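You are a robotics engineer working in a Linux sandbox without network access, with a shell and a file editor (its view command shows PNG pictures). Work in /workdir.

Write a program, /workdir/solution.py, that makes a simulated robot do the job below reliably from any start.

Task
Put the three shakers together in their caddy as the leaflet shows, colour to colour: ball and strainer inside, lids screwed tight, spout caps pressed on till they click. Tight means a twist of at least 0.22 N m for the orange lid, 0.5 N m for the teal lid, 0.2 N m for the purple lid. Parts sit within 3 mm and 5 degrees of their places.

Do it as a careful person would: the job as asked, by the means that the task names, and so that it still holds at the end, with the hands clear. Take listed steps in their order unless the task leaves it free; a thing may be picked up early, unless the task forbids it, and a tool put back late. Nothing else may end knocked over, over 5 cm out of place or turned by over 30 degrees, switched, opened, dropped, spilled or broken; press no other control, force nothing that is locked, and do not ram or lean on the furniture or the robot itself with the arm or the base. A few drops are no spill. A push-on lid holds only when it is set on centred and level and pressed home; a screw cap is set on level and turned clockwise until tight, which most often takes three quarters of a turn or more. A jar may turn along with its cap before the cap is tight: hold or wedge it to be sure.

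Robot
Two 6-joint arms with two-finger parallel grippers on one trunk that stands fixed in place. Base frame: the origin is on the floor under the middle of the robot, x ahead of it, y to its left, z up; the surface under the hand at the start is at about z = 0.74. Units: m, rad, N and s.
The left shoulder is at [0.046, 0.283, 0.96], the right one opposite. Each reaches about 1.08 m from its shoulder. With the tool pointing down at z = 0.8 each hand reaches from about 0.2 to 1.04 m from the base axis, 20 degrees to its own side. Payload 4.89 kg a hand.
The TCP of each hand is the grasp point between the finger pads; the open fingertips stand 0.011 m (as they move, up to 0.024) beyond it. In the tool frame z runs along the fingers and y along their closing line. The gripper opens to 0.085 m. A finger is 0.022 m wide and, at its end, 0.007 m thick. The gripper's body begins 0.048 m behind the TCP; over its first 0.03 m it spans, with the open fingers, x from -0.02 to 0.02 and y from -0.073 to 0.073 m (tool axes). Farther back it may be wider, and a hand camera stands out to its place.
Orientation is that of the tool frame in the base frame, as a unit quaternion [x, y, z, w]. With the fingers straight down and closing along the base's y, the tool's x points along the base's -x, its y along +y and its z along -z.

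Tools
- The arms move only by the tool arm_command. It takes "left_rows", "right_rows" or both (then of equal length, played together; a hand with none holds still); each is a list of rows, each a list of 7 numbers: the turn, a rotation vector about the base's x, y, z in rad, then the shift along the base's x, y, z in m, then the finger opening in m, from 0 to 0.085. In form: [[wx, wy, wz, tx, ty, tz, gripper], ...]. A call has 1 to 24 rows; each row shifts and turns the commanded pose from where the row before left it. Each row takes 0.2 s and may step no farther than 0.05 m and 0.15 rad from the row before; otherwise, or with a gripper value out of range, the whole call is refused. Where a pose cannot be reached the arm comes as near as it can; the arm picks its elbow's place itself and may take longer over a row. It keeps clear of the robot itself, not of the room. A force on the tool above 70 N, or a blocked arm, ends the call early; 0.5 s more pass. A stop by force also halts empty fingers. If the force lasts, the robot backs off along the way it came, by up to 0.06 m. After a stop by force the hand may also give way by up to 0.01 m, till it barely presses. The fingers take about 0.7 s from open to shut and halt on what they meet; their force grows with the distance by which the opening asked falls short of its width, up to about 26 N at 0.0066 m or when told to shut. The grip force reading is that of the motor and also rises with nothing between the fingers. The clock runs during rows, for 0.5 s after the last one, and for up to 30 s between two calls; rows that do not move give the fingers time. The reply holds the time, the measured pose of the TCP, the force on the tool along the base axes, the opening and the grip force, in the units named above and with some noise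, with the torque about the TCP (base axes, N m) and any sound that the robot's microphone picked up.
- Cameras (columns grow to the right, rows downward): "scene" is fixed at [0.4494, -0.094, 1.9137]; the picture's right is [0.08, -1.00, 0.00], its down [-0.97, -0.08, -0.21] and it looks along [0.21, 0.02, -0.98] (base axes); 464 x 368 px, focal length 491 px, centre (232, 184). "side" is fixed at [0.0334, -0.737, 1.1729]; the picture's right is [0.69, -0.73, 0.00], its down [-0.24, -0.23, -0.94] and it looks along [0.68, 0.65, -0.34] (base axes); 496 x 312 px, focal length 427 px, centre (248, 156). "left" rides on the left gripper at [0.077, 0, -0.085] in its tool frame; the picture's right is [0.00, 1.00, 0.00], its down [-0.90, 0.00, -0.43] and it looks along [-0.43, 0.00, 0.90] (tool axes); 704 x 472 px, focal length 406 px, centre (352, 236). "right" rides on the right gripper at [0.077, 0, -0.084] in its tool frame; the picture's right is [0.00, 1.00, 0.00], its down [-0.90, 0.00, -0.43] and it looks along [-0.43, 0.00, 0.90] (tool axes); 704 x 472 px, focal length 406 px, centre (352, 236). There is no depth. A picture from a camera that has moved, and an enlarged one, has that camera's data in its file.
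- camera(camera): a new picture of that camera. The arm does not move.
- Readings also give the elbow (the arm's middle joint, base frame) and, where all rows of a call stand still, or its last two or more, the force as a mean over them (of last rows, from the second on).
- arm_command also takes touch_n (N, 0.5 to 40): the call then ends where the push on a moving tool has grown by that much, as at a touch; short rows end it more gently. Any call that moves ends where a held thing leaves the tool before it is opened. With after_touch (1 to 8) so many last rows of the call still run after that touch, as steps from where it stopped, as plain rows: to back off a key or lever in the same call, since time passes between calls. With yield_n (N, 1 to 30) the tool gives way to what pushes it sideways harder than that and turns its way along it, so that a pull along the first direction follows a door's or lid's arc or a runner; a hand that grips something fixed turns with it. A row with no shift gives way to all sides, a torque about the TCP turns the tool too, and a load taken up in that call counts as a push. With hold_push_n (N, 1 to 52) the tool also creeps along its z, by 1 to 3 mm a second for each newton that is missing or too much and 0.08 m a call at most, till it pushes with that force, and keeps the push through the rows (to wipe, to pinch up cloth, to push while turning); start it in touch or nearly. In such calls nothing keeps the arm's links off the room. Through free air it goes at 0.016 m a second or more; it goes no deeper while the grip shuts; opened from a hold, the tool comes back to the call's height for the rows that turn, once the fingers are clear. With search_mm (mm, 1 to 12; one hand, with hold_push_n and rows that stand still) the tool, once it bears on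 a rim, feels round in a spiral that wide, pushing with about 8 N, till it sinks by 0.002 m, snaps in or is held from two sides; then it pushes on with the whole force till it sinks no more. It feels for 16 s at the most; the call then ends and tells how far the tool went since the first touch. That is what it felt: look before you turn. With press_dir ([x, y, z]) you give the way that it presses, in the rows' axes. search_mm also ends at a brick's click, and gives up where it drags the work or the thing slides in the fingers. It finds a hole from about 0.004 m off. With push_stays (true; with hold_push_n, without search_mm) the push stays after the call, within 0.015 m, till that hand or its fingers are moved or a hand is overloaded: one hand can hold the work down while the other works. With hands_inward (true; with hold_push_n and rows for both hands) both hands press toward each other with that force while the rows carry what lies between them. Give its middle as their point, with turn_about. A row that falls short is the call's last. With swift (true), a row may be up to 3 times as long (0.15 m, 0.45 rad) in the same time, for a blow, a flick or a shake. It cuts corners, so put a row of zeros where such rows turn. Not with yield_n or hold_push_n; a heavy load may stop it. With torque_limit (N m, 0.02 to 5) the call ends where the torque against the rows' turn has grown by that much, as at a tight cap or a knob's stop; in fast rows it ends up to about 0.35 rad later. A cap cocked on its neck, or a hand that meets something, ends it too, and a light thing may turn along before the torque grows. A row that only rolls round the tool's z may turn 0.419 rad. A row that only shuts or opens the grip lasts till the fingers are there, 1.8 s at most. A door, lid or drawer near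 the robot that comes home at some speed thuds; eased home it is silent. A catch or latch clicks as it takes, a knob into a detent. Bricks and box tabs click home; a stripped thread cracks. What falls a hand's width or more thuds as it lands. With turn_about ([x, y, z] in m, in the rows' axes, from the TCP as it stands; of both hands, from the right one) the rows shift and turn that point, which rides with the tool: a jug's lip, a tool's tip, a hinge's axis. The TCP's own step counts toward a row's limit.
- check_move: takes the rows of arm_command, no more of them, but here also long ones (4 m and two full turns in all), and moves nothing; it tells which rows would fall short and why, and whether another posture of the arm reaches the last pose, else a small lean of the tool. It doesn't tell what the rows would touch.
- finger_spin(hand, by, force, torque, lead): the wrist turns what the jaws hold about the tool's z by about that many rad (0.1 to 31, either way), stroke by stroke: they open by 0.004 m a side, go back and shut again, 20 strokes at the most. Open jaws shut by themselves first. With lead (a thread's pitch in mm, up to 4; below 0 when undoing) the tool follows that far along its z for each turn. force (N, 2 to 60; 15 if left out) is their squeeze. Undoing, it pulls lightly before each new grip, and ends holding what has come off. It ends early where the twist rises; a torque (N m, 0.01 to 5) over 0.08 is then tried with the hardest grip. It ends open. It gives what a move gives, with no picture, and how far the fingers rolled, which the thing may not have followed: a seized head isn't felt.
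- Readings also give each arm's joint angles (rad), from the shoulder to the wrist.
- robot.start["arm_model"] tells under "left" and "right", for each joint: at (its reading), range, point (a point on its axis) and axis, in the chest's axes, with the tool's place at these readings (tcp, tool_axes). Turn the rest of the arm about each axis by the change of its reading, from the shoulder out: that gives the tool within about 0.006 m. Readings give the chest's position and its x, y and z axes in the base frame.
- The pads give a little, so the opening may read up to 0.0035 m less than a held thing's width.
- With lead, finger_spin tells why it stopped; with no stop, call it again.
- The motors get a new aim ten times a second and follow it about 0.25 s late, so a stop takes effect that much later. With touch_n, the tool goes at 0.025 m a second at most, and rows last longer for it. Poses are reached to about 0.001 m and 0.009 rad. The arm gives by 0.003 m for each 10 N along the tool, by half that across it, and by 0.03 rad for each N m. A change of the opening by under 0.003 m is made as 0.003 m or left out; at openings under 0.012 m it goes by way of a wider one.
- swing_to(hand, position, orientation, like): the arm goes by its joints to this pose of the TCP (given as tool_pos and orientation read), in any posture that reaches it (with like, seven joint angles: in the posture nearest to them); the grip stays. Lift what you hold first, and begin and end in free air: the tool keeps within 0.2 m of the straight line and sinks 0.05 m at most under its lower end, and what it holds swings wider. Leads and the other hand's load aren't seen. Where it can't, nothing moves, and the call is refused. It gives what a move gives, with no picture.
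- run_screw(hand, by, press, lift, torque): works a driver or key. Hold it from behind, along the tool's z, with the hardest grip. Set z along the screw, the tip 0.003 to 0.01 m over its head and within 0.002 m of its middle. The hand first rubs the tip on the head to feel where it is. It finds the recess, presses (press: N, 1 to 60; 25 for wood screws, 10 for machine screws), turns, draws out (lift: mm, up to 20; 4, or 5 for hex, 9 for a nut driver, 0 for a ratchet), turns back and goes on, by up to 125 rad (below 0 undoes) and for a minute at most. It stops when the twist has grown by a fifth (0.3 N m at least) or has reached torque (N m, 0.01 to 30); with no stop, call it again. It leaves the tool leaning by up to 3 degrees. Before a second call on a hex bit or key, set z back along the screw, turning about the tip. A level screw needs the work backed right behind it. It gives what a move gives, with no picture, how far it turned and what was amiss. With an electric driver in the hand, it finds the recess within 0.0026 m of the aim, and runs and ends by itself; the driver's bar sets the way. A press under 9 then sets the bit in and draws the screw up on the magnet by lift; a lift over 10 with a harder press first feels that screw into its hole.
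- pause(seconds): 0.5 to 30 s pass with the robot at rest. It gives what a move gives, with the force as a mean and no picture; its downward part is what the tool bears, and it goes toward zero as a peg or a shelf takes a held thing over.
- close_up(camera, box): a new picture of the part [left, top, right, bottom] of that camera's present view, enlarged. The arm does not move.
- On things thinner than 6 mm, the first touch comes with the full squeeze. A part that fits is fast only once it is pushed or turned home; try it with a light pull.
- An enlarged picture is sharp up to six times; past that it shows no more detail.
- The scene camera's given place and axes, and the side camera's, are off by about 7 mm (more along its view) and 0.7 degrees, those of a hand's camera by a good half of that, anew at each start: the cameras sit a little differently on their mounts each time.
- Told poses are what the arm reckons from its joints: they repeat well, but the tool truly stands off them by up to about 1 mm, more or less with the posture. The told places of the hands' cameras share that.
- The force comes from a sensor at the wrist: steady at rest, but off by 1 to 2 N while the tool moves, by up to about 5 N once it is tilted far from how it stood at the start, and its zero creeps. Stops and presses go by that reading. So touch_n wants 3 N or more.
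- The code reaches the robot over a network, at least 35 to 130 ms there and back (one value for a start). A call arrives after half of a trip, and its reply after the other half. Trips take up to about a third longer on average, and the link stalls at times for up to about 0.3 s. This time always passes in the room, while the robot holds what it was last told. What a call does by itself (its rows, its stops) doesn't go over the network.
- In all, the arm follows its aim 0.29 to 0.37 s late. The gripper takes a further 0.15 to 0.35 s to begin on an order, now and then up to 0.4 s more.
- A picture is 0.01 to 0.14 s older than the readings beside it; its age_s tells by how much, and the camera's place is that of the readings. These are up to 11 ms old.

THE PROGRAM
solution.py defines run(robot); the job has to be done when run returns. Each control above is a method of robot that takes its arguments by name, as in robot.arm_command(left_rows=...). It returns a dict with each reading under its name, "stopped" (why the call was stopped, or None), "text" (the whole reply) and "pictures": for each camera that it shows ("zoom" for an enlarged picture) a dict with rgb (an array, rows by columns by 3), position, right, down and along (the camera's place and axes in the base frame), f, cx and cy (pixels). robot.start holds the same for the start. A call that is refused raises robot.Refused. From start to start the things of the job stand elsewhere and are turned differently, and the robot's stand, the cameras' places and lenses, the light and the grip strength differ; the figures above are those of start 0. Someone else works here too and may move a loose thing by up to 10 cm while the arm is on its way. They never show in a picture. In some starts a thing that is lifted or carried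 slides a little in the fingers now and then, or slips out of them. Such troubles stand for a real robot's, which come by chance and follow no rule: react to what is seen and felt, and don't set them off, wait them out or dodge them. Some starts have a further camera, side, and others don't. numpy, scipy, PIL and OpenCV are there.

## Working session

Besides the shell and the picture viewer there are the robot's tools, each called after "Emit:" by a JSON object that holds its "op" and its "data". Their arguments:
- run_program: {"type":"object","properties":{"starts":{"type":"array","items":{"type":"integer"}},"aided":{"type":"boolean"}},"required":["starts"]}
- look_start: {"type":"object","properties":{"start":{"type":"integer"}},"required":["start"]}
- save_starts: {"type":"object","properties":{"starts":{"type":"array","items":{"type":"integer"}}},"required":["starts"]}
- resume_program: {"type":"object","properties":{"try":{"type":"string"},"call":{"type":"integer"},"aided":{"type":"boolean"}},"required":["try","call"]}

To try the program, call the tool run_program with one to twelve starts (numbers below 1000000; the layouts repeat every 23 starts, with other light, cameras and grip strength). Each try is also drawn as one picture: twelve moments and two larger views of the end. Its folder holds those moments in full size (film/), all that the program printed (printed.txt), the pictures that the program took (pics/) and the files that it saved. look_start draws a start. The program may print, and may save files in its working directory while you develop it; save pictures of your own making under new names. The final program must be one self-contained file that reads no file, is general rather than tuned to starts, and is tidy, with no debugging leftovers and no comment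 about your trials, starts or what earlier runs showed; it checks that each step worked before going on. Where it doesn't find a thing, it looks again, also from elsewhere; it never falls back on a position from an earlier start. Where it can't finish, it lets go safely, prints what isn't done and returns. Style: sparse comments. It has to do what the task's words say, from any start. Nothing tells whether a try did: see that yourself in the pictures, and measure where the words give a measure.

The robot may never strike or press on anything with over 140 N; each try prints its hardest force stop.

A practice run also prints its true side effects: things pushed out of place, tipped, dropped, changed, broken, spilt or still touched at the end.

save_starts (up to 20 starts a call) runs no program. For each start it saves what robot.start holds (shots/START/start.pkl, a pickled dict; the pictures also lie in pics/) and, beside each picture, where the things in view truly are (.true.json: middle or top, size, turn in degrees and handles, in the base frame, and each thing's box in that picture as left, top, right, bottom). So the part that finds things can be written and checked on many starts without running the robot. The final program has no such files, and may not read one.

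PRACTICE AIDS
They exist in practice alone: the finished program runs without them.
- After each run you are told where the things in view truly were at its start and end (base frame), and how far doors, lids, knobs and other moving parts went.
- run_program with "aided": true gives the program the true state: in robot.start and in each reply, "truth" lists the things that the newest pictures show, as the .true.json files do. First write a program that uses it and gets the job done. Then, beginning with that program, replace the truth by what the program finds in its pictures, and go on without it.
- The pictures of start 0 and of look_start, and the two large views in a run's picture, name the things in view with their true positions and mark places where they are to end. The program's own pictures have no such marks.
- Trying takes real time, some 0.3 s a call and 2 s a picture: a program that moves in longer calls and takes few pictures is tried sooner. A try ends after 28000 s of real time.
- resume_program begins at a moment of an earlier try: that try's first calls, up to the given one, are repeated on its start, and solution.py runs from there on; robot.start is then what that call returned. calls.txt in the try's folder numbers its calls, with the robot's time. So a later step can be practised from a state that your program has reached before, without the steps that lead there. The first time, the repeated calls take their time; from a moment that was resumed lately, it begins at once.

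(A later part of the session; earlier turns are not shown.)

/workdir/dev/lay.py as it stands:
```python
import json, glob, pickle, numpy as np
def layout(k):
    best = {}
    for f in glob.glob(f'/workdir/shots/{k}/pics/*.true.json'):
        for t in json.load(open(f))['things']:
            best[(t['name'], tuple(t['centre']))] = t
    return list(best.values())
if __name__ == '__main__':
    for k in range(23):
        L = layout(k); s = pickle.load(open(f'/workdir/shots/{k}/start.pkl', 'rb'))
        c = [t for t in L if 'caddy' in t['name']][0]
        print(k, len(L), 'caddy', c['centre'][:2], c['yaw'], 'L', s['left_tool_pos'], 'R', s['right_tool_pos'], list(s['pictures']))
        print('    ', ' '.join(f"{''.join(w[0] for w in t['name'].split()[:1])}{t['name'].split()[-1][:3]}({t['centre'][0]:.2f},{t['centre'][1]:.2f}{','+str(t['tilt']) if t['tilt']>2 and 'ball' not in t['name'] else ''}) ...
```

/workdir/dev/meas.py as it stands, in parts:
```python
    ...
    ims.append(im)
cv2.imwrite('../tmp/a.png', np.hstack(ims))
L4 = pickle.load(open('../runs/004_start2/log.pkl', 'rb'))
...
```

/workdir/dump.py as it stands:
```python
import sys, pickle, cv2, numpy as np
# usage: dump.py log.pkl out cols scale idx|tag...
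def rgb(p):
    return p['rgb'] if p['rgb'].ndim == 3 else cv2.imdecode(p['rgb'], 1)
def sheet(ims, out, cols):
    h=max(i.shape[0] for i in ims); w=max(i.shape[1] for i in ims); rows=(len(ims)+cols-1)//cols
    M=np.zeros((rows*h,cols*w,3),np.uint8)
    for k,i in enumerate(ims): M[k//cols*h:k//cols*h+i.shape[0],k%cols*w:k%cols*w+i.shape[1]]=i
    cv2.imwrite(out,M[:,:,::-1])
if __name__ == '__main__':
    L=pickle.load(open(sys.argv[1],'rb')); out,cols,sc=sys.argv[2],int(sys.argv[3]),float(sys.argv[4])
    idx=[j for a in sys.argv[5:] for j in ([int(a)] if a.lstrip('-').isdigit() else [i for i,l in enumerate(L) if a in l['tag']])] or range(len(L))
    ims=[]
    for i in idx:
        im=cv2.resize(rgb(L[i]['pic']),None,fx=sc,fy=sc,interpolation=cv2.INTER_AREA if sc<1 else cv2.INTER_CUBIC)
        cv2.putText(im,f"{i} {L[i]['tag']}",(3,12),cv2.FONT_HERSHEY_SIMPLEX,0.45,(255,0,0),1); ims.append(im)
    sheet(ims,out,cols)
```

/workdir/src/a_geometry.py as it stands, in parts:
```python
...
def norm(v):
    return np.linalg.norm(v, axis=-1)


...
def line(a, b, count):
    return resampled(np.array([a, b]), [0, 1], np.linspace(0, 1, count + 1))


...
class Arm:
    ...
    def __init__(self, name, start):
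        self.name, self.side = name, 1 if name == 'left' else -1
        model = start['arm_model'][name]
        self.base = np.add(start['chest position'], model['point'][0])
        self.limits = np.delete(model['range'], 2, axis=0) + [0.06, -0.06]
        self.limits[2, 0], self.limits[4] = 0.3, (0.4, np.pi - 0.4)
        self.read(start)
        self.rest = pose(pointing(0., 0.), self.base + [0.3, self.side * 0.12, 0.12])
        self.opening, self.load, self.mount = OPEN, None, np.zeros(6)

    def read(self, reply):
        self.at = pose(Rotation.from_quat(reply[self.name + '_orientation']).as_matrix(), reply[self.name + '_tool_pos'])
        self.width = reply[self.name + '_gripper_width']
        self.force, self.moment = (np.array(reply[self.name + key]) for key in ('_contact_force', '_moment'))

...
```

Emit:
{"op": "run_program", "data": {"starts": [0,1,4,5,9,10,11,14,17,18], "aided": true}}

```text
start 0: the program ran to its end; ended at 87 s after 62 calls; force stops 0; side effects: none; picture: runs/013_start0/film.png
truly, at the start (base frame, m): shaker caddy middle [0.745, -0.02, 0.766], turned -90.0 degrees; orange shaker cup middle [0.482, 0.203, 0.795], turned 119.0 degrees; mixing ball middle [0.835, -0.497, 0.755], turned 114.0 degrees; white strainer middle [0.637, -0.037, 0.759], turned 31.0 degrees; teal shaker cup middle [0.786, 0.51, 0.795], turned -52.0 degrees; mixing ball middle [0.817, -0.291, 0.763], turned -113.0 degrees; white strainer middle [0.632, 0.363, 0.759], turned 97.0 degrees; purple shaker cup middle [0.795, 0.199, 0.803], turned 39.0 degrees; mixing ball middle [0.608, -0.406, 0.755], turned -179.0 degrees; white strainer middle [0.631, 0.16, 0.759], turned 94.0 degrees; orange lid middle [0.878, -0.419,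 0.77], turned -23.0 degrees; orange spout cap middle [0.7, -0.436, 0.757], turned -141.0 degrees; teal lid middle [0.92, -0.329, 0.767], turned -15.0 degrees; teal spout cap middle [0.576, -0.279, 0.749], turned 180.0 degrees; purple lid middle [0.605, -0.188, 0.767], turned 39.0 degrees; purple spout cap middle [0.827, -0.029, 0.757], turned -156.0 degrees
truly, at the end (base frame, m): shaker caddy middle [0.745, -0.02, 0.766], turned -90.0 degrees; orange shaker cup middle [0.482, 0.203, 0.795], turned 119.0 degrees; mixing ball middle [0.835, -0.497, 0.755], turned 114.0 degrees; white strainer middle [0.637, -0.037, 0.759], turned 31.0 degrees; teal shaker cup middle [0.786, 0.51, 0.795], turned -52.0 degrees; mixing ball middle [0.817, -0.291, 0.763], turned -113.0 degrees; white strainer middle [0.632, 0.363, 0.759], turned 97.0 degrees; purple shaker cup middle [0.795, 0.199, 0.803], turned 39.0 degrees; mixing ball middle [0.608, -0.406, 0.755], turned -179.0 degrees; white strainer middle [0.631, 0.16, 0.759], turned 94.0 degrees; orange lid middle [0.878, -0.419, 0.77], turned -23.0 degrees; orange spout cap middle [0.7, -0.436, 0.757], turned -141.0 degrees; teal lid middle [0.92, -0.329, 0.767], turned -15.0 degrees; teal spout cap middle [0.576, -0.279, 0.749], turned 180.0 degrees; purple lid middle [0.605, -0.188, 0.767], turned 39.0 degrees; purple spout cap middle [0.827, -0.029, 0.757], turned -156.0 degrees
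real 89 30

start 1: the program ran to its end; ended at 95 s after 64 calls; force stops 0; side effects: none; picture: runs/013_start1/film.png
truly, at the start (base frame, m): shaker caddy middle [0.645, 0.03, 0.766], turned -90.0 degrees; orange shaker cup middle [0.437, 0.372, 0.766], turned 81.0 degrees; mixing ball middle [0.739, -0.368, 0.763], turned 68.0 degrees; white strainer middle [0.654, 0.302, 0.759], turned -113.0 degrees; teal shaker cup middle [0.544, 0.512, 0.795], turned 155.0 degrees; mixing ball middle [0.622, -0.427, 0.755], turned 36.0 degrees; white strainer middle [0.513, 0.198, 0.756], turned -67.0 degrees; purple shaker cup middle [0.491, 0.103, 0.795], turned 176.0 degrees; mixing ball middle [0.536, -0.153, 0.763], turned -94.0 degrees; white strainer middle [0.9, 0.34, 0.751], turned 167.0 degrees; orange lid middle [0.927, -0.314, 0.762], turned -90.0 degrees; orange spout cap middle [0.523, -0.409, 0.753], turned 160.0 degrees; teal lid middle [0.404, -0.134, 0.762], turned -174.0 degrees; teal spout cap middle [0.791, -0.329, 0.757], turned 2.0 degrees; purple lid middle [0.724, -0.22, 0.77], turned -136.0 degrees; purple spout cap middle [0.435, -0.258, 0.749], turned 158.0 degrees
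truly, at the end (base frame, m): shaker caddy middle [0.645, 0.03, 0.766], turned -90.0 degrees; orange shaker cup middle [0.437, 0.372, 0.766], turned 81.0 degrees; mixing ball middle [0.739, -0.368, 0.763], turned 68.0 degrees; white strainer middle [0.654, 0.302, 0.759], turned -113.0 degrees; teal shaker cup middle [0.544, 0.512, 0.795], turned 155.0 degrees; mixing ball middle [0.622, -0.427, 0.755], turned 36.0 degrees; white strainer middle [0.513, 0.198, 0.756], turned -67.0 degrees; purple shaker cup middle [0.491, 0.103, 0.795], turned 176.0 degrees; mixing ball middle [0.536, -0.153, 0.763], turned -94.0 degrees; white strainer middle [0.9, 0.34, 0.751], turned 167.0 degrees; orange lid middle [0.927, -0.314, 0.762], turned -90.0 degrees; orange spout cap middle [0.523, -0.409, 0.753], turned 160.0 degrees; teal lid middle [0.404, -0.134, 0.762], turned -174.0 degrees; teal spout cap middle [0.791, -0.329, 0.757], turned 2.0 degrees; purple lid middle [0.724, -0.22, 0.77], turned -136.0 degrees; purple spout cap middle [0.435, -0.258, 0.749], turned 158.0 degrees
  compromise side white strainer 0.69
real 92 31

start 4: the program ran to its end; ended at 82 s after 62 calls; force stops 0; side effects: none; picture: runs/013_start4/film.png
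truly, at the start (base frame, m): shaker caddy middle [0.595, -0.07, 0.766], turned -90.0 degrees; orange shaker cup middle [0.637, 0.304, 0.803], turned -15.0 degrees; mixing ball middle [0.676, -0.032, 0.763], turned 133.0 degrees; white strainer middle [0.529, 0.115, 0.759], turned -166.0 degrees; teal shaker cup middle [0.523, 0.436, 0.795], turned 137.0 degrees; mixing ball middle [0.585, -0.451, 0.767], turned -57.0 degrees; white strainer middle [0.477, -0.049, 0.759], turned -126.0 degrees; purple shaker cup middle [0.66, 0.118, 0.803], turned 104.0 degrees; mixing ball middle [0.541, -0.248, 0.763], turned 91.0 degrees; white strainer middle [0.529, 0.31, 0.759], turned 14.0 degrees; orange lid middle [0.734, -0.525, 0.767], turned -171.0 degrees; orange spout cap middle [0.756, -0.394, 0.753], turned -44.0 degrees; teal lid middle [0.688, -0.275, 0.77], turned -90.0 degrees; teal spout cap middle [0.55, -0.355, 0.757], turned 12.0 degrees; purple lid middle [0.397, -0.261, 0.762], turned 88.0 degrees; purple spout cap middle [0.601, -0.241, 0.757], turned 96.0 degrees
truly, at the end (base frame, m): shaker caddy middle [0.595, -0.07, 0.766], turned -90.0 degrees; orange shaker cup middle [0.637, 0.304, 0.803], turned -15.0 degrees; mixing ball middle [0.676, -0.032, 0.763], turned 133.0 degrees; white strainer middle [0.529, 0.115, 0.759], turned -166.0 degrees; teal shaker cup middle [0.523, 0.436, 0.795], turned 137.0 degrees; mixing ball middle [0.585, -0.451, 0.767], turned -57.0 degrees; white strainer middle [0.477, -0.049, 0.759], turned -126.0 degrees; purple shaker cup middle [0.66, 0.118, 0.803], turned 104.0 degrees; mixing ball middle [0.541, -0.248, 0.763], turned 91.0 degrees; white strainer middle [0.529, 0.31, 0.759], turned 14.0 degrees;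 orange lid middle [0.734, -0.525, 0.767], turned -171.0 degrees; orange spout cap middle [0.756, -0.394, 0.753], turned -44.0 degrees; teal lid middle [0.688, -0.275, 0.77], turned -90.0 degrees; teal spout cap middle [0.55, -0.355, 0.757], turned 12.0 degrees; purple lid middle [0.397, -0.261, 0.762], turned 88.0 degrees; purple spout cap middle [0.601, -0.241, 0.757], turned 96.0 degrees
real 85 30

start 5: the program ran to its end; ended at 93 s after 66 calls; force stops 0; side effects: none; picture: runs/013_start5/film.png
truly, at the start (base frame, m): shaker caddy middle [0.695, 0.03, 0.766], turned -90.0 degrees; orange shaker cup middle [0.496, 0.122, 0.766], turned 89.0 degrees; mixing ball middle [0.55, -0.139, 0.755], turned 172.0 degrees; white strainer middle [0.486, 0.208, 0.751], turned 21.0 degrees; teal shaker cup middle [0.789, 0.445, 0.803], turned -90.0 degrees; mixing ball middle [0.728, -0.119, 0.763], turned -17.0 degrees; white strainer middle [0.648, 0.25, 0.759], turned -23.0 degrees; purple shaker cup middle [0.712, 0.444, 0.803], turned 13.0 degrees; mixing ball middle [0.839, -0.331, 0.763], turned -99.0 degrees; white strainer middle [0.752, 0.359, 0.759], turned -74.0 degrees; orange lid middle [0.673, -0.415, 0.768], turned 75.0 degrees; orange spout cap middle [0.838, -0.437, 0.749], turned 153.0 degrees; teal lid middle [0.788, -0.175, 0.77], turned -90.0 degrees; teal spout cap middle [0.565, -0.309, 0.753], turned -163.0 degrees; purple lid middle [0.764, -0.322, 0.77], turned -178.0 degrees; purple spout cap middle [0.564, -0.354, 0.753], turned -61.0 degrees
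truly, at the end (base frame, m): shaker caddy middle [0.695, 0.03, 0.766], turned -90.0 degrees; orange shaker cup middle [0.496, 0.122, 0.766], turned 89.0 degrees; mixing ball middle [0.55, -0.139, 0.755], turned 172.0 degrees; white strainer middle [0.486, 0.208, 0.751], turned 21.0 degrees; teal shaker cup middle [0.789, 0.445, 0.803], turned -90.0 degrees; mixing ball middle [0.728, -0.119, 0.763], turned -17.0 degrees; white strainer middle [0.648, 0.25, 0.759], turned -23.0 degrees; purple shaker cup middle [0.712, 0.444, 0.803], turned 13.0 degrees; mixing ball middle [0.839, -0.331, 0.763], turned -99.0 degrees; white strainer middle [0.752, 0.359, 0.759], turned -74.0 degrees; orange lid middle [0.673, -0.415, 0.768], turned 75.0 degrees; orange spout cap middle [0.838, -0.437, 0.749], turned 153.0 degrees; teal lid middle [0.788, -0.175, 0.77], turned -90.0 degrees; teal spout cap middle [0.565, -0.309, 0.753], turned -163.0 degrees; purple lid middle [0.764, -0.322, 0.77], turned -178.0 degrees; purple spout cap middle [0.564, -0.354, 0.753], turned -61.0 degrees
real 104 32

start 9: the program ran to its end; ended at 88 s after 64 calls; force stops 0; side effects: none; picture: runs/013_start9/film.png
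truly, at the start (base frame, m): shaker caddy middle [0.595, 0.03, 0.766], turned -90.0 degrees; orange shaker cup middle [0.508, 0.536, 0.795], turned 48.0 degrees; mixing ball middle [0.44, -0.15, 0.755], turned -44.0 degrees; white strainer middle [0.863, 0.396, 0.751], turned 28.0 degrees; teal shaker cup middle [0.813, 0.511, 0.795], turned -56.0 degrees; mixing ball middle [0.495, 0.06, 0.763], turned -160.0 degrees; white strainer middle [0.598, 0.257, 0.759], turned 150.0 degrees; purple shaker cup middle [0.84, 0.292, 0.766], turned -86.0 degrees; mixing ball middle [0.741, -0.098, 0.763], turned 129.0 degrees; white strainer middle [0.506, 0.251, 0.759], turned 175.0 degrees; orange lid middle [0.683, -0.412, 0.768], turned 26.0 degrees; orange spout cap middle [0.572, -0.451, 0.749], turned -65.0 degrees; teal lid middle [0.722, -0.264, 0.77], turned 110.0 degrees; teal spout cap middle [0.714, -0.04, 0.757], turned 117.0 degrees; purple lid middle [0.451, -0.074, 0.767], turned 92.0 degrees; purple spout cap middle [0.647, -0.321, 0.757], turned 94.0 degrees
truly, at the end (base frame, m): shaker caddy middle [0.595, 0.03, 0.766], turned -90.0 degrees; orange shaker cup middle [0.508, 0.536, 0.795], turned 48.0 degrees; mixing ball middle [0.44, -0.15, 0.755], turned -44.0 degrees; white strainer middle [0.863, 0.396, 0.751], turned 28.0 degrees; teal shaker cup middle [0.813, 0.511, 0.795], turned -56.0 degrees; mixing ball middle [0.495, 0.06, 0.763], turned -160.0 degrees; white strainer middle [0.598, 0.257, 0.759], turned 150.0 degrees; purple shaker cup middle [0.84, 0.292, 0.766], turned -86.0 degrees; mixing ball middle [0.741, -0.098, 0.763], turned 129.0 degrees; white strainer middle [0.506, 0.251, 0.759], turned 175.0 degrees; orange lid middle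 [0.683, -0.412, 0.768], turned 26.0 degrees; orange spout cap middle [0.572, -0.451, 0.749], turned -65.0 degrees; teal lid middle [0.722, -0.264, 0.77], turned 110.0 degrees; teal spout cap middle [0.714, -0.04, 0.757], turned 117.0 degrees; purple lid middle [0.451, -0.074, 0.767], turned 92.0 degrees; purple spout cap middle [0.647, -0.321, 0.757], turned 94.0 degrees
  compromise side purple shaker cup 1.3
real 90 31

start 10: the program ran to its end; ended at 103 s after 70 calls; force stops 0; side effects: none; picture: runs/013_start10/film.png
truly, at the start (base frame, m): shaker caddy middle [0.595, -0.17, 0.766], turned -90.0 degrees; orange shaker cup middle [0.391, -0.028, 0.766], turned 89.0 degrees; mixing ball middle [0.611, -0.489, 0.767], turned -179.0 degrees; white strainer middle [0.677, 0.137, 0.759], turned 42.0 degrees; teal shaker cup middle [0.595, 0.022, 0.803], turned 132.0 degrees; mixing ball middle [0.48, -0.201, 0.763], turned 105.0 degrees; white strainer middle [0.676, 0.266, 0.758], turned 79.0 degrees; purple shaker cup middle [0.688, -0.018, 0.803], turned 88.0 degrees; mixing ball middle [0.755, -0.613, 0.755], turned 64.0 degrees; white strainer middle [0.492, 0.133, 0.759], turned 102.0 degrees; orange lid middle [0.46, -0.374, 0.768], turned 6.0 degrees; orange spout cap middle [0.466, -0.598, 0.753], turned 75.0 degrees; teal lid middle [0.456, -0.461, 0.767], turned -80.0 degrees; teal spout cap middle [0.666, -0.257, 0.757], turned 21.0 degrees; purple lid middle [0.644, -0.624, 0.767], turned 141.0 degrees; purple spout cap middle [0.51, -0.648, 0.749], turned -176.0 degrees
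truly, at the end (base frame, m): shaker caddy middle [0.595, -0.17, 0.766], turned -90.0 degrees; orange shaker cup middle [0.391, -0.028, 0.766], turned 89.0 degrees; mixing ball middle [0.611, -0.489, 0.767], turned -179.0 degrees; white strainer middle [0.677, 0.137, 0.759], turned 42.0 degrees; teal shaker cup middle [0.595, 0.022, 0.803], turned 132.0 degrees; mixing ball middle [0.48, -0.201, 0.763], turned 105.0 degrees; white strainer middle [0.676, 0.266, 0.758], turned 79.0 degrees; purple shaker cup middle [0.688, -0.018, 0.803], turned 88.0 degrees; mixing ball middle [0.755, -0.613, 0.755], turned 64.0 degrees; white strainer middle [0.492, 0.133, 0.759], turned 102.0 degrees; orange lid middle [0.46, -0.374, 0.768], turned 6.0 degrees; orange spout cap middle [0.466, -0.598, 0.753], turned 75.0 degrees; teal lid middle [0.456, -0.461, 0.767], turned -80.0 degrees; teal spout cap middle [0.666, -0.257, 0.757], turned 21.0 degrees; purple lid middle [0.644, -0.624, 0.767], turned 141.0 degrees; purple spout cap middle [0.51, -0.648, 0.749], turned -176.0 degrees
real 102 34

start 11: the program ran to its end; ended at 88 s after 64 calls; force stops 0; side effects: none; picture: runs/013_start11/film.png
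truly, at the start (base frame, m): shaker caddy middle [0.695, -0.02, 0.766], turned -90.0 degrees; orange shaker cup middle [0.734, 0.261, 0.803], turned 83.0 degrees; mixing ball middle [0.6, -0.396, 0.763], turned -45.0 degrees; white strainer middle [0.568, 0.08, 0.757], turned 24.0 degrees; teal shaker cup middle [0.788, 0.344, 0.803], turned 93.0 degrees; mixing ball middle [0.616, -0.174, 0.763], turned 104.0 degrees; white strainer middle [0.664, 0.355, 0.759], turned -142.0 degrees; purple shaker cup middle [0.738, 0.493, 0.795], turned 176.0 degrees; mixing ball middle [0.806, -0.119, 0.763], turned 52.0 degrees; white strainer middle [0.576, 0.155, 0.759], turned 178.0 degrees; orange lid middle [0.826, -0.454, 0.768], turned -127.0 degrees; orange spout cap middle [0.61, -0.106, 0.757], turned 69.0 degrees; teal lid middle [0.788, -0.225, 0.77], turned -90.0 degrees; teal spout cap middle [0.556, -0.227, 0.753], turned 81.0 degrees; purple lid middle [0.68, -0.528, 0.762], turned -72.0 degrees; purple spout cap middle [0.448, -0.187, 0.749], turned 53.0 degrees
truly, at the end (base frame, m): shaker caddy middle [0.695, -0.02, 0.766], turned -90.0 degrees; orange shaker cup middle [0.734, 0.261, 0.803], turned 83.0 degrees; mixing ball middle [0.6, -0.396, 0.763], turned -45.0 degrees; white strainer middle [0.568, 0.08, 0.757], turned 24.0 degrees; teal shaker cup middle [0.788, 0.344, 0.803], turned 93.0 degrees; mixing ball middle [0.616, -0.174, 0.763], turned 104.0 degrees; white strainer middle [0.664, 0.355, 0.759], turned -142.0 degrees; purple shaker cup middle [0.738, 0.493, 0.795], turned 176.0 degrees; mixing ball middle [0.806, -0.119, 0.763], turned 52.0 degrees; white strainer middle [0.576, 0.155, 0.759], turned 178.0 degrees; orange lid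 middle [0.826, -0.454, 0.768], turned -127.0 degrees; orange spout cap middle [0.61, -0.106, 0.757], turned 69.0 degrees; teal lid middle [0.788, -0.225, 0.77], turned -90.0 degrees; teal spout cap middle [0.556, -0.227, 0.753], turned 81.0 degrees; purple lid middle [0.68, -0.528, 0.762], turned -72.0 degrees; purple spout cap middle [0.448, -0.187, 0.749], turned 53.0 degrees
real 101 31

start 14: the program ran to its end; ended at 99 s after 68 calls; force stops 0; side effects: none; picture: runs/013_start14/film.png
truly, at the start (base frame, m): shaker caddy middle [0.595, -0.12, 0.766], turned -90.0 degrees; orange shaker cup middle [0.48, -0.058, 0.803], turned 153.0 degrees; mixing ball middle [0.489, -0.377, 0.763], turned 94.0 degrees; white strainer middle [0.849, 0.131, 0.751], turned -90.0 degrees; teal shaker cup middle [0.394, 0.135, 0.766], turned 87.0 degrees; mixing ball middle [0.441, -0.356, 0.755], turned 81.0 degrees; white strainer middle [0.703, -0.014, 0.759], turned 176.0 degrees; purple shaker cup middle [0.43, 0.359, 0.795], turned 61.0 degrees; mixing ball middle [0.495, -0.313, 0.763], turned 114.0 degrees; white strainer middle [0.631, 0.318, 0.757], turned 42.0 degrees; orange lid middle [0.746, -0.553, 0.767], turned -137.0 degrees; orange spout cap middle [0.757, -0.426, 0.753], turned -47.0 degrees; teal lid middle [0.693, -0.31, 0.77], turned 100.0 degrees; teal spout cap middle [0.546, -0.352, 0.757], turned -103.0 degrees; purple lid middle [0.488, -0.549, 0.768], turned -87.0 degrees; purple spout cap middle [0.349, -0.223, 0.749], turned -112.0 degrees
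truly, at the end (base frame, m): shaker caddy middle [0.595, -0.12, 0.766], turned -90.0 degrees; orange shaker cup middle [0.48, -0.058, 0.803], turned 153.0 degrees; mixing ball middle [0.489, -0.377, 0.763], turned 94.0 degrees; white strainer middle [0.849, 0.131, 0.751], turned -90.0 degrees; teal shaker cup middle [0.394, 0.135, 0.766], turned 87.0 degrees; mixing ball middle [0.441, -0.356, 0.755], turned 81.0 degrees; white strainer middle [0.703, -0.014, 0.759], turned 176.0 degrees; purple shaker cup middle [0.43, 0.359, 0.795], turned 61.0 degrees; mixing ball middle [0.495, -0.313, 0.763], turned 114.0 degrees; white strainer middle [0.631, 0.318, 0.757], turned 42.0 degrees; orange lid middle [0.746, -0.553, 0.767], turned -137.0 degrees; orange spout cap middle [0.757, -0.426, 0.753], turned -47.0 degrees; teal lid middle [0.693, -0.31, 0.77], turned 100.0 degrees; teal spout cap middle [0.546, -0.352, 0.757], turned -103.0 degrees; purple lid middle [0.488, -0.549, 0.768], turned -87.0 degrees; purple spout cap middle [0.349, -0.223, 0.749], turned -112.0 degrees
real 101 33

start 17: the program ran to its end; ended at 88 s after 62 calls; force stops 0; side effects: none; picture: runs/013_start17/film.png
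truly, at the start (base frame, m): shaker caddy middle [0.595, -0.07, 0.766], turned -90.0 degrees; orange shaker cup middle [0.822, 0.233, 0.766], turned 96.0 degrees; mixing ball middle [0.487, -0.073, 0.763], turned -22.0 degrees; white strainer middle [0.481, 0.017, 0.759], turned -29.0 degrees; teal shaker cup middle [0.732, 0.291, 0.803], turned 163.0 degrees; mixing ball middle [0.76, -0.472, 0.755], turned -25.0 degrees; white strainer middle [0.331, 0.05, 0.751], turned -109.0 degrees; purple shaker cup middle [0.658, 0.147, 0.803], turned 54.0 degrees; mixing ball middle [0.454, -0.27, 0.755], turned -174.0 degrees; white strainer middle [0.686, 0.426, 0.751], turned 48.0 degrees; orange lid middle [0.682, -0.363, 0.77], turned 75.0 degrees; orange spout cap middle [0.384, -0.431, 0.749], turned 158.0 degrees; teal lid middle [0.403, -0.186, 0.762], turned -29.0 degrees; teal spout cap middle [0.466, -0.468, 0.754], turned 157.0 degrees; purple lid middle [0.822, -0.392, 0.762], turned -100.0 degrees; purple spout cap middle [0.695, -0.453, 0.757], turned 77.0 degrees
truly, at the end (base frame, m): shaker caddy middle [0.595, -0.07, 0.766], turned -90.0 degrees; orange shaker cup middle [0.822, 0.233, 0.766], turned 96.0 degrees; mixing ball middle [0.487, -0.073, 0.763], turned -22.0 degrees; white strainer middle [0.481, 0.017, 0.759], turned -29.0 degrees; teal shaker cup middle [0.732, 0.291, 0.803], turned 163.0 degrees; mixing ball middle [0.76, -0.472, 0.755], turned -25.0 degrees; white strainer middle [0.331, 0.05, 0.751], turned -109.0 degrees; purple shaker cup middle [0.658, 0.147, 0.803], turned 54.0 degrees; mixing ball middle [0.454, -0.27, 0.755], turned -174.0 degrees; white strainer middle [0.686, 0.426, 0.751], turned 48.0 degrees; orange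 lid middle [0.682, -0.363, 0.77], turned 75.0 degrees; orange spout cap middle [0.384, -0.431, 0.749], turned 158.0 degrees; teal lid middle [0.403, -0.186, 0.762], turned -29.0 degrees; teal spout cap middle [0.466, -0.468, 0.754], turned 157.0 degrees; purple lid middle [0.822, -0.392, 0.762], turned -100.0 degrees; purple spout cap middle [0.695, -0.453, 0.757], turned 77.0 degrees
  compromise side orange shaker cup 0.9
real 94 30

start 18: the program ran to its end; ended at 95 s after 64 calls; force stops 0; side effects: none; picture: runs/013_start18/film.png
truly, at the start (base frame, m): shaker caddy middle [0.645, -0.02, 0.766], turned -90.0 degrees; orange shaker cup middle [0.445, 0.189, 0.766], turned 90.0 degrees; mixing ball middle [0.505, -0.29, 0.755], turned 135.0 degrees; white strainer middle [0.548, 0.223, 0.759], turned -93.0 degrees; teal shaker cup middle [0.874, 0.295, 0.766], turned 94.0 degrees; mixing ball middle [0.545, -0.168, 0.763], turned -2.0 degrees; white strainer middle [0.706, 0.328, 0.759], turned 160.0 degrees; purple shaker cup middle [0.743, -0.114, 0.803], turned -60.0 degrees; mixing ball middle [0.544, -0.37, 0.763], turned -150.0 degrees; white strainer middle [0.547, 0.409, 0.759], turned -126.0 degrees; orange lid middle [0.657, -0.536, 0.762], turned -43.0 degrees; orange spout cap middle [0.806, -0.272, 0.753], turned 124.0 degrees; teal lid middle [0.751, -0.408, 0.77], turned 50.0 degrees; teal spout cap middle [0.599, -0.404, 0.757], turned -62.0 degrees; purple lid middle [0.714, -0.282, 0.77], turned 98.0 degrees; purple spout cap middle [0.435, -0.441, 0.749], turned 101.0 degrees
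truly, at the end (base frame, m): shaker caddy middle [0.645, -0.02, 0.766], turned -90.0 degrees; orange shaker cup middle [0.445, 0.189, 0.766], turned 90.0 degrees; mixing ball middle [0.505, -0.29, 0.755], turned 135.0 degrees; white strainer middle [0.548, 0.223, 0.759], turned -93.0 degrees; teal shaker cup middle [0.874, 0.295, 0.766], turned 94.0 degrees; mixing ball middle [0.545, -0.168, 0.763], turned -2.0 degrees; white strainer middle [0.706, 0.328, 0.759], turned 160.0 degrees; purple shaker cup middle [0.743, -0.114, 0.803], turned -60.0 degrees; mixing ball middle [0.544, -0.37, 0.763], turned -150.0 degrees; white strainer middle [0.547, 0.409, 0.759], turned -126.0 degrees; orange lid middle [0.657, -0.536, 0.762], turned -43.0 degrees; orange spout cap middle [0.806, -0.272, 0.753], turned 124.0 degrees; teal lid middle [0.751, -0.408, 0.77], turned 50.0 degrees; teal spout cap middle [0.599, -0.404, 0.757], turned -62.0 degrees; purple lid middle [0.714, -0.282, 0.77], turned 98.0 degrees; purple spout cap middle [0.435, -0.441, 0.749], turned 101.0 degrees
  compromise side teal shaker cup 0.54
real 107 31
```

```bash
ls /workdir/runs
```

```text
003_start0
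004_start2
005_start2
006_start2
007_start2
008_start2
009_start2
010_start2
011_start2
012_start21
012_start6
013_start0
013_start1
013_start10
013_start11
013_start14
013_start17
013_start18
013_start4
013_start5
013_start9
```

```bash
cd /workdir && cat > dev/data.py <<'E'
import pickle, glob, cv2, numpy as np, sys
sys.path.insert(0,'/workdir'); sys.path.insert(0,'/workdir/dev')
from dump import sheet
from lay import layout
np.set_printoptions(precision=4,suppress=True,linewidth=200)
RUNS={int(f.split('start')[1].split('/')[0]):f for f in sorted(glob.glob('/workdir/runs/01[234]_start*/log.pkl'))}
def load(k):
    L=pickle.load(open(RUNS.get(k,k),'rb'))
    for l in L: l['pic']['rgb']=cv2.imdecode(l['pic']['rgb'],1)
    return L
def src(*names):
    return ''.join(open(f'/workdir/src/{n}.py').read() for n in names)
E
python - <<'E'
import sys; sys.path.insert(0,'dev')
from data import *
ims=[]
for k in sorted(RUNS):
    L=load(k)
    s=[l for l in L if 'survey' in l['tag']]
    for l in (s[1],s[-1] if k not in (6,21) else s[-2]):
        im=cv2.resize(l['pic']['rgb'],None,fx=.68,fy=.68,interpolation=cv2.INTER_AREA); cv2.putText(im,f"{k} {l['cam']}",(3,12),0,.45,(255,0,0)); ims.append(im)
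sheet(ims,'tmp/a.png',4)
E
```

```text
(no output)
```

View /workdir/tmp/a.png

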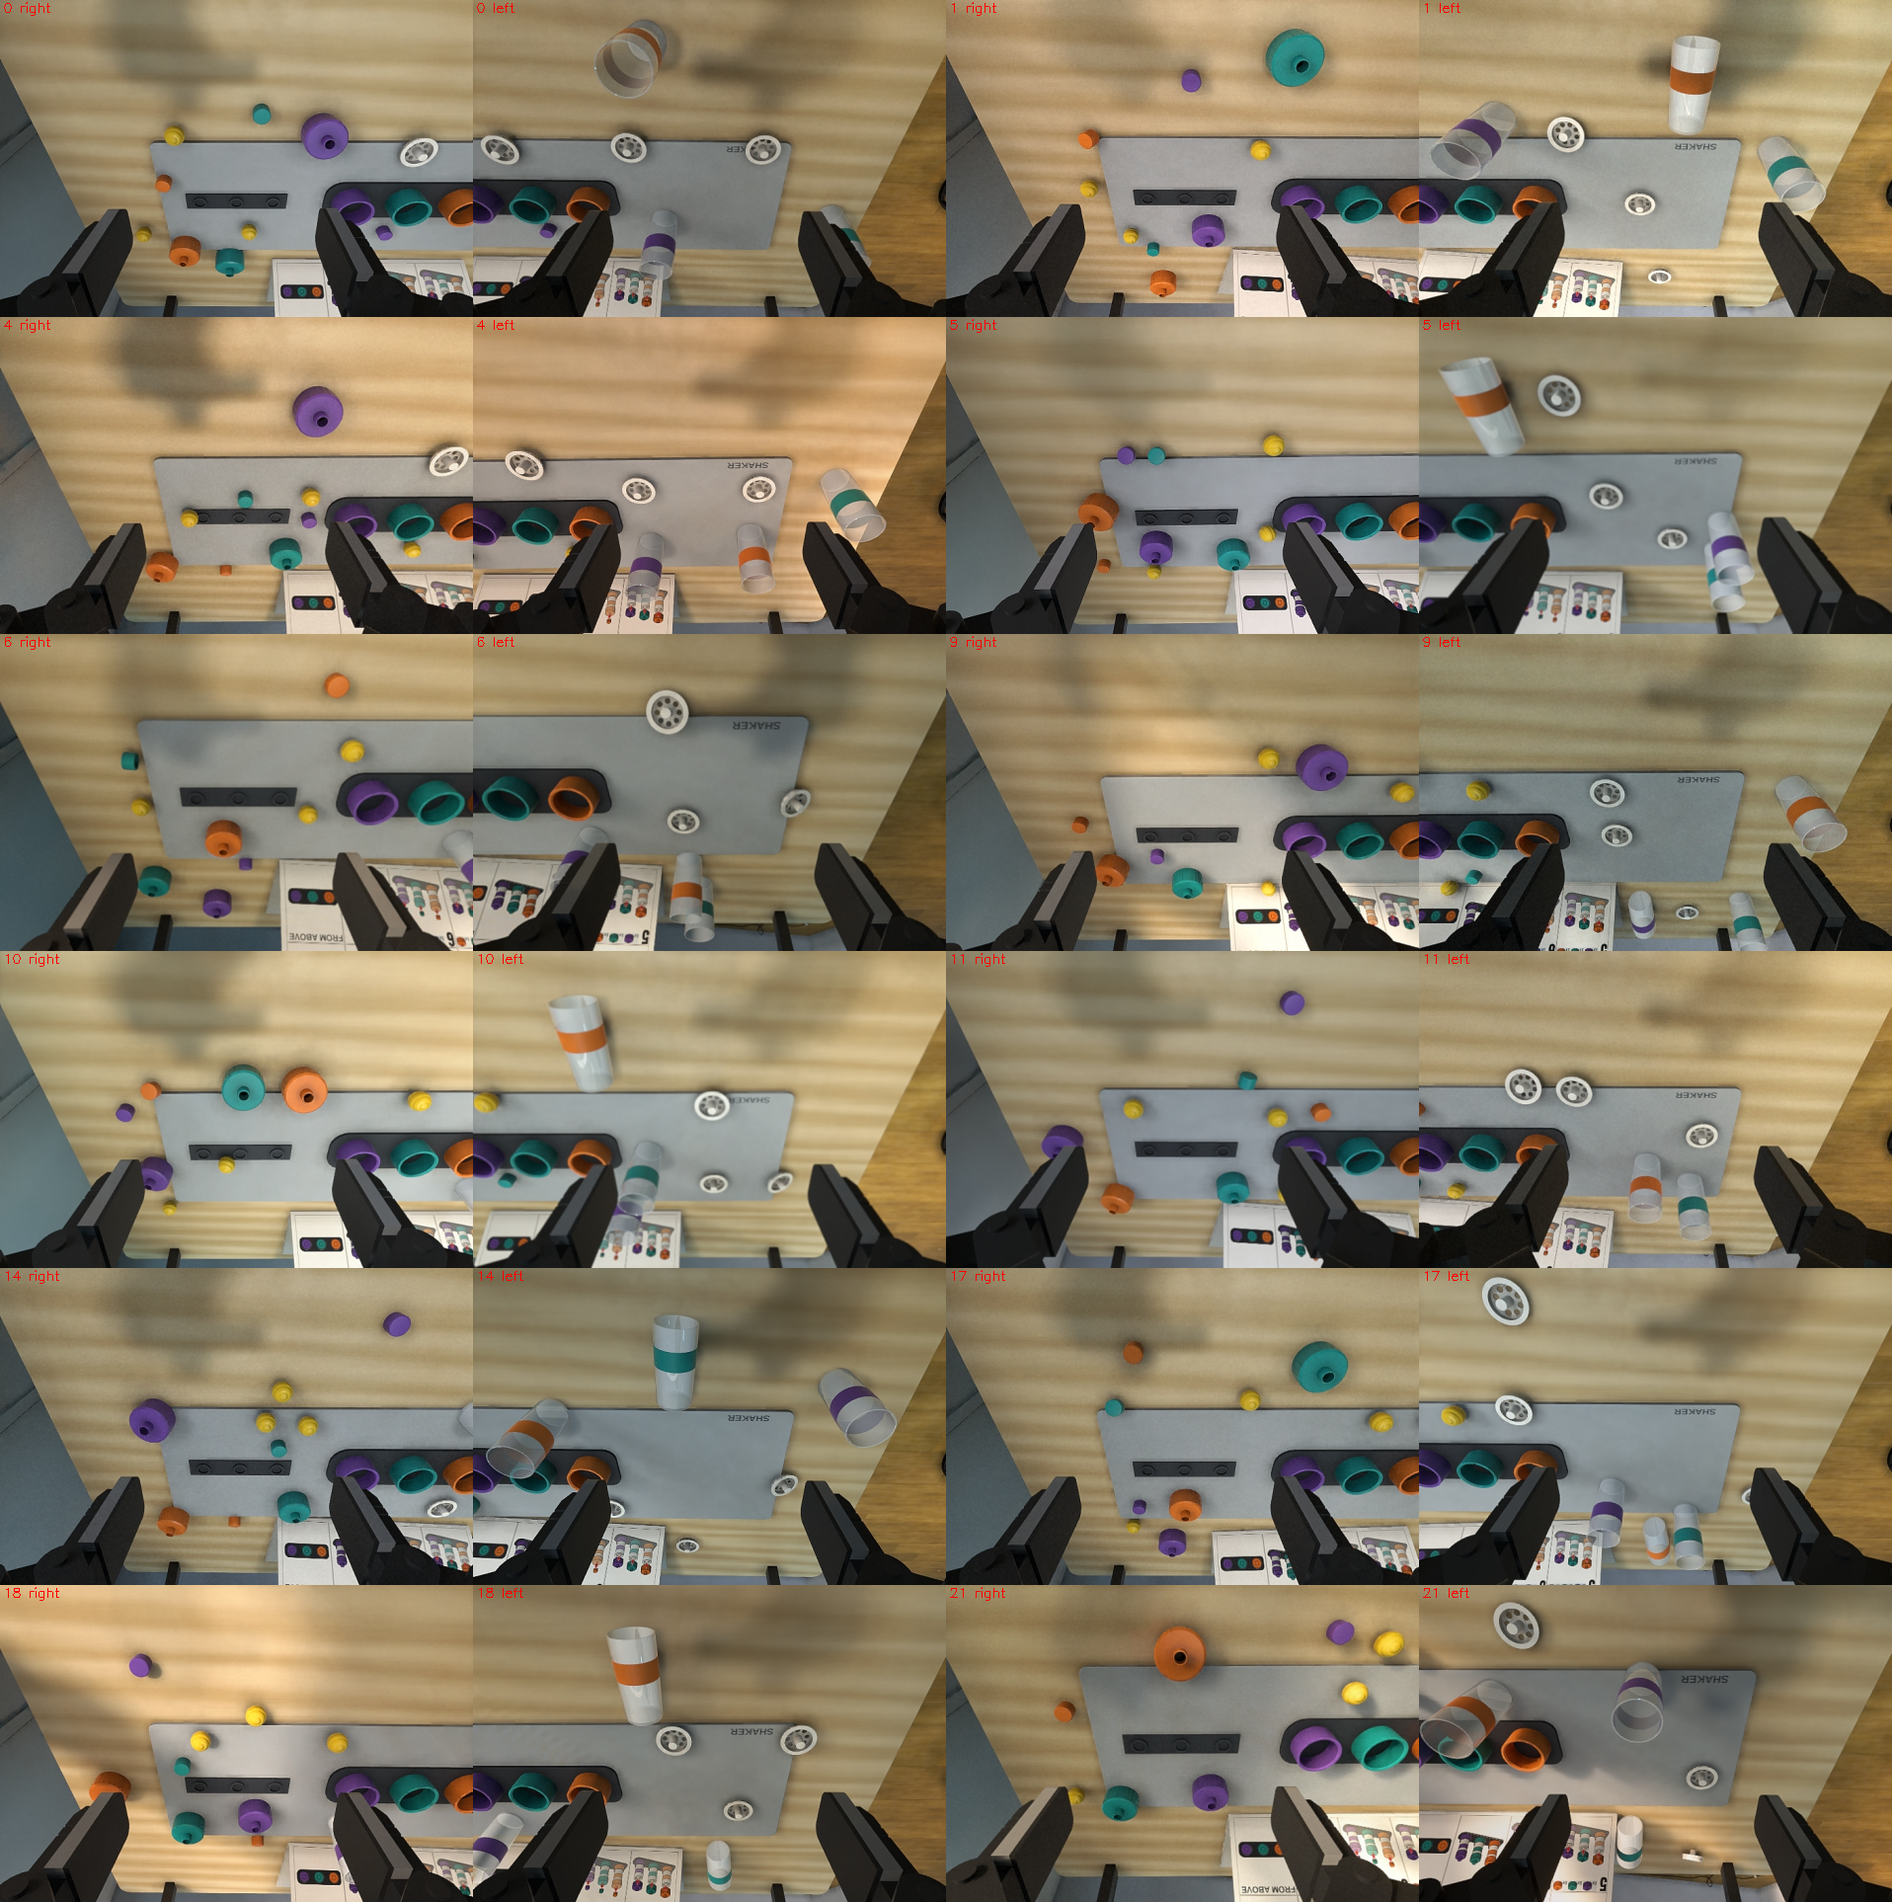

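```bash
cd /workdir && cat > dev/cols.py <<'E'
from data import *
W=900
def xy(rgb):
    l=np.log(rgb.astype(float)+12); return np.c_[(l[:,0]-l[:,1])*300+W/2-50, W/2+100-(l[:,1]-l[:,2])*220].astype(int).clip(0,W-1)
plots=[np.full((W,W,3),255,np.uint8) for _ in range(2)]
for k in sorted(RUNS):
    for l in load(k):
        if not l['tag'].startswith(('hover','survey')): continue
        p=l['pic']; im=cv2.GaussianBlur(p['rgb'],(0,0),1.2)
        def px(X):
            d=np.array(X)-p['position']; z=d@p['along']; u=np.c_[p['cx']+p['f']*(d@p['right'])/z,p['cy']+p['f']*(d@p['down'])/z].astype(int)
            u=u[(u[:,0]>0)&(u[:,0]<704)&(u[:,1]>0)&(u[:,1]<285)]; return im[u[:,1],u[:,0]]
        T=layout(k); c=np.array([t for t in T if 'caddy' in t['name']][0]['centre']); rs=np.random.rand
        def free(X): return X[np.all([np.linalg.norm(X[:,:2]-t['centre'][:2],axis=1)>(.16 if 'cup' in t['name'] or 'cad' in t['name'] else .07) for t in T],0)]
        mat=px(free(np.c_[c[0]+.2*(rs(300)-.5),c[1]+.8*(rs(300)-.5),np.full(300,.748)]))
        if len(mat)<5: g=np.ones(3)
        else: g=np.median(mat,0); g=g.mean()/g
        S=[(px(free(np.c_[c[0]+np.r_[-.15-.2*rs(150),.16+.15*rs(50)],c[1]+np.r_[1.1*(rs(150)-.5),np.sign(rs(50)-.5)*(.3+.25*rs(50))],np.full(200,.74)])),(150,110,60)),(mat[:30],(120,120,120))]
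        for t in T:
            n=t['name']
            if 'cad' in n or 'cup' in n or not l['tag'].endswith(n): continue
            col={'o':(255,90,0),'t':(0,160,150),'p':(130,0,200),'m':(220,220,0),'w':(0,0,255)}[n[0]]
            S.append((px(t['centre']+(rs(60,3)-.5)*t['size'][0]*[.45,.45,.1]),col))
        for s,col in S:
            if len(s):
                for P,gg in zip(plots,(1,g)):
                    if gg is g and len(mat)<5: continue
                    for q in xy(s*gg): cv2.circle(P,tuple(map(int,q)),1,col,-1)
for P in plots:
    for a in np.arange(-1,1.6,.5): cv2.line(P,(int(a*300+W/2-50),0),(int(a*300+W/2-50),W),(200,200,200)); cv2.putText(P,str(a),(int(a*300+W/2-50),12),0,.4,(0,0,0))
    for a in np.arange(-1,2.6,.5): cv2.line(P,(0,int(W/2+100-a*220)),(W,int(W/2+100-a*220)),(200,200,200)); cv2.putText(P,str(a),(2,int(W/2+100-a*220)),0,.4,(0,0,0))
sheet(plots,'/workdir/tmp/a.png',2)
E
python dev/cols.py
```

```text
(no output)
```

View /workdir/tmp/a.png

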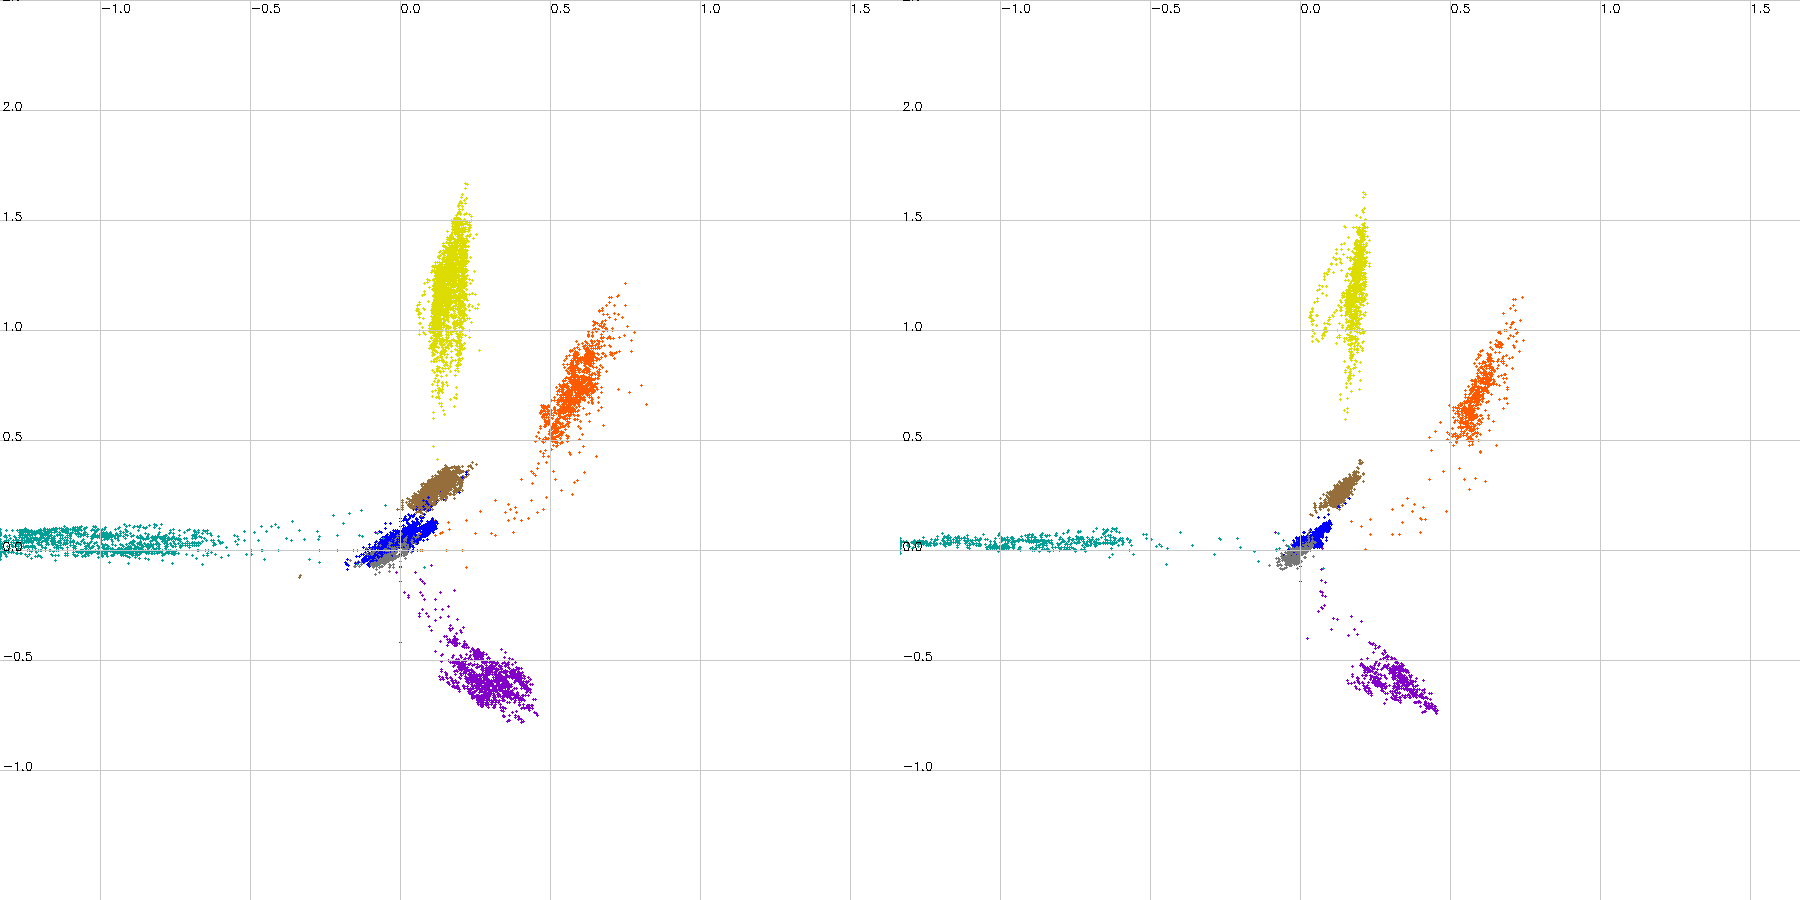

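```bash
cd /workdir && python - <<'E'
import sys; sys.path.insert(0,'dev')
from data import *
ims=[]
def crop(l,c,r,size=380):
    p=l['pic']; d=np.array(c)-p['position']; z=d@p['along']; u=np.array([p['cx']+p['f']*(d@p['right'])/z,p['cy']+p['f']*(d@p['down'])/z]); s=size/(2*r*p['f']/z)
    return cv2.warpAffine(p['rgb'],np.array([[s,0,size/2-s*u[0]],[0,s,size/2-s*u[1]]]),(size,size),flags=cv2.INTER_CUBIC)
for k,n,r in ((6,'teal spout cap',.025),(11,'teal spout cap',.025),(21,'white strainer',.04),(5,'teal spout cap',.025),(1,'orange shaker cup',.08)):
    t=[t for t in layout(k) if t['name']==n and t['tilt']>20][0]
    for l in load(k):
        if l['tag'].endswith(n) and np.linalg.norm(l['at'][:2,3]-t['centre'][:2])<.14: ims.append(crop(l,t['centre'],r))
print(len(ims)); sheet(ims,'tmp/a.png',5)
ims=[]
for k in (21,18,9,4,14,6):
    for l in [l for l in load(k) if 'survey' in l['tag'] and l['cam']=='left'][:2]:
        b=cv2.GaussianBlur(l['pic']['rgb'][...,2],(0,0),.7); m=cv2.medianBlur(b,91)
        r=np.log((b+10.)/(m+10.)); o=l['pic']['rgb']//2; o[r>.1]=(0,0,255); o[r>.18]=(0,255,255); o[r>.28]=255
        ims.append(cv2.resize(o,None,fx=.68,fy=.68,interpolation=cv2.INTER_AREA))
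sheet(ims,'tmp/b.png',4)
E
```

```text
10
```

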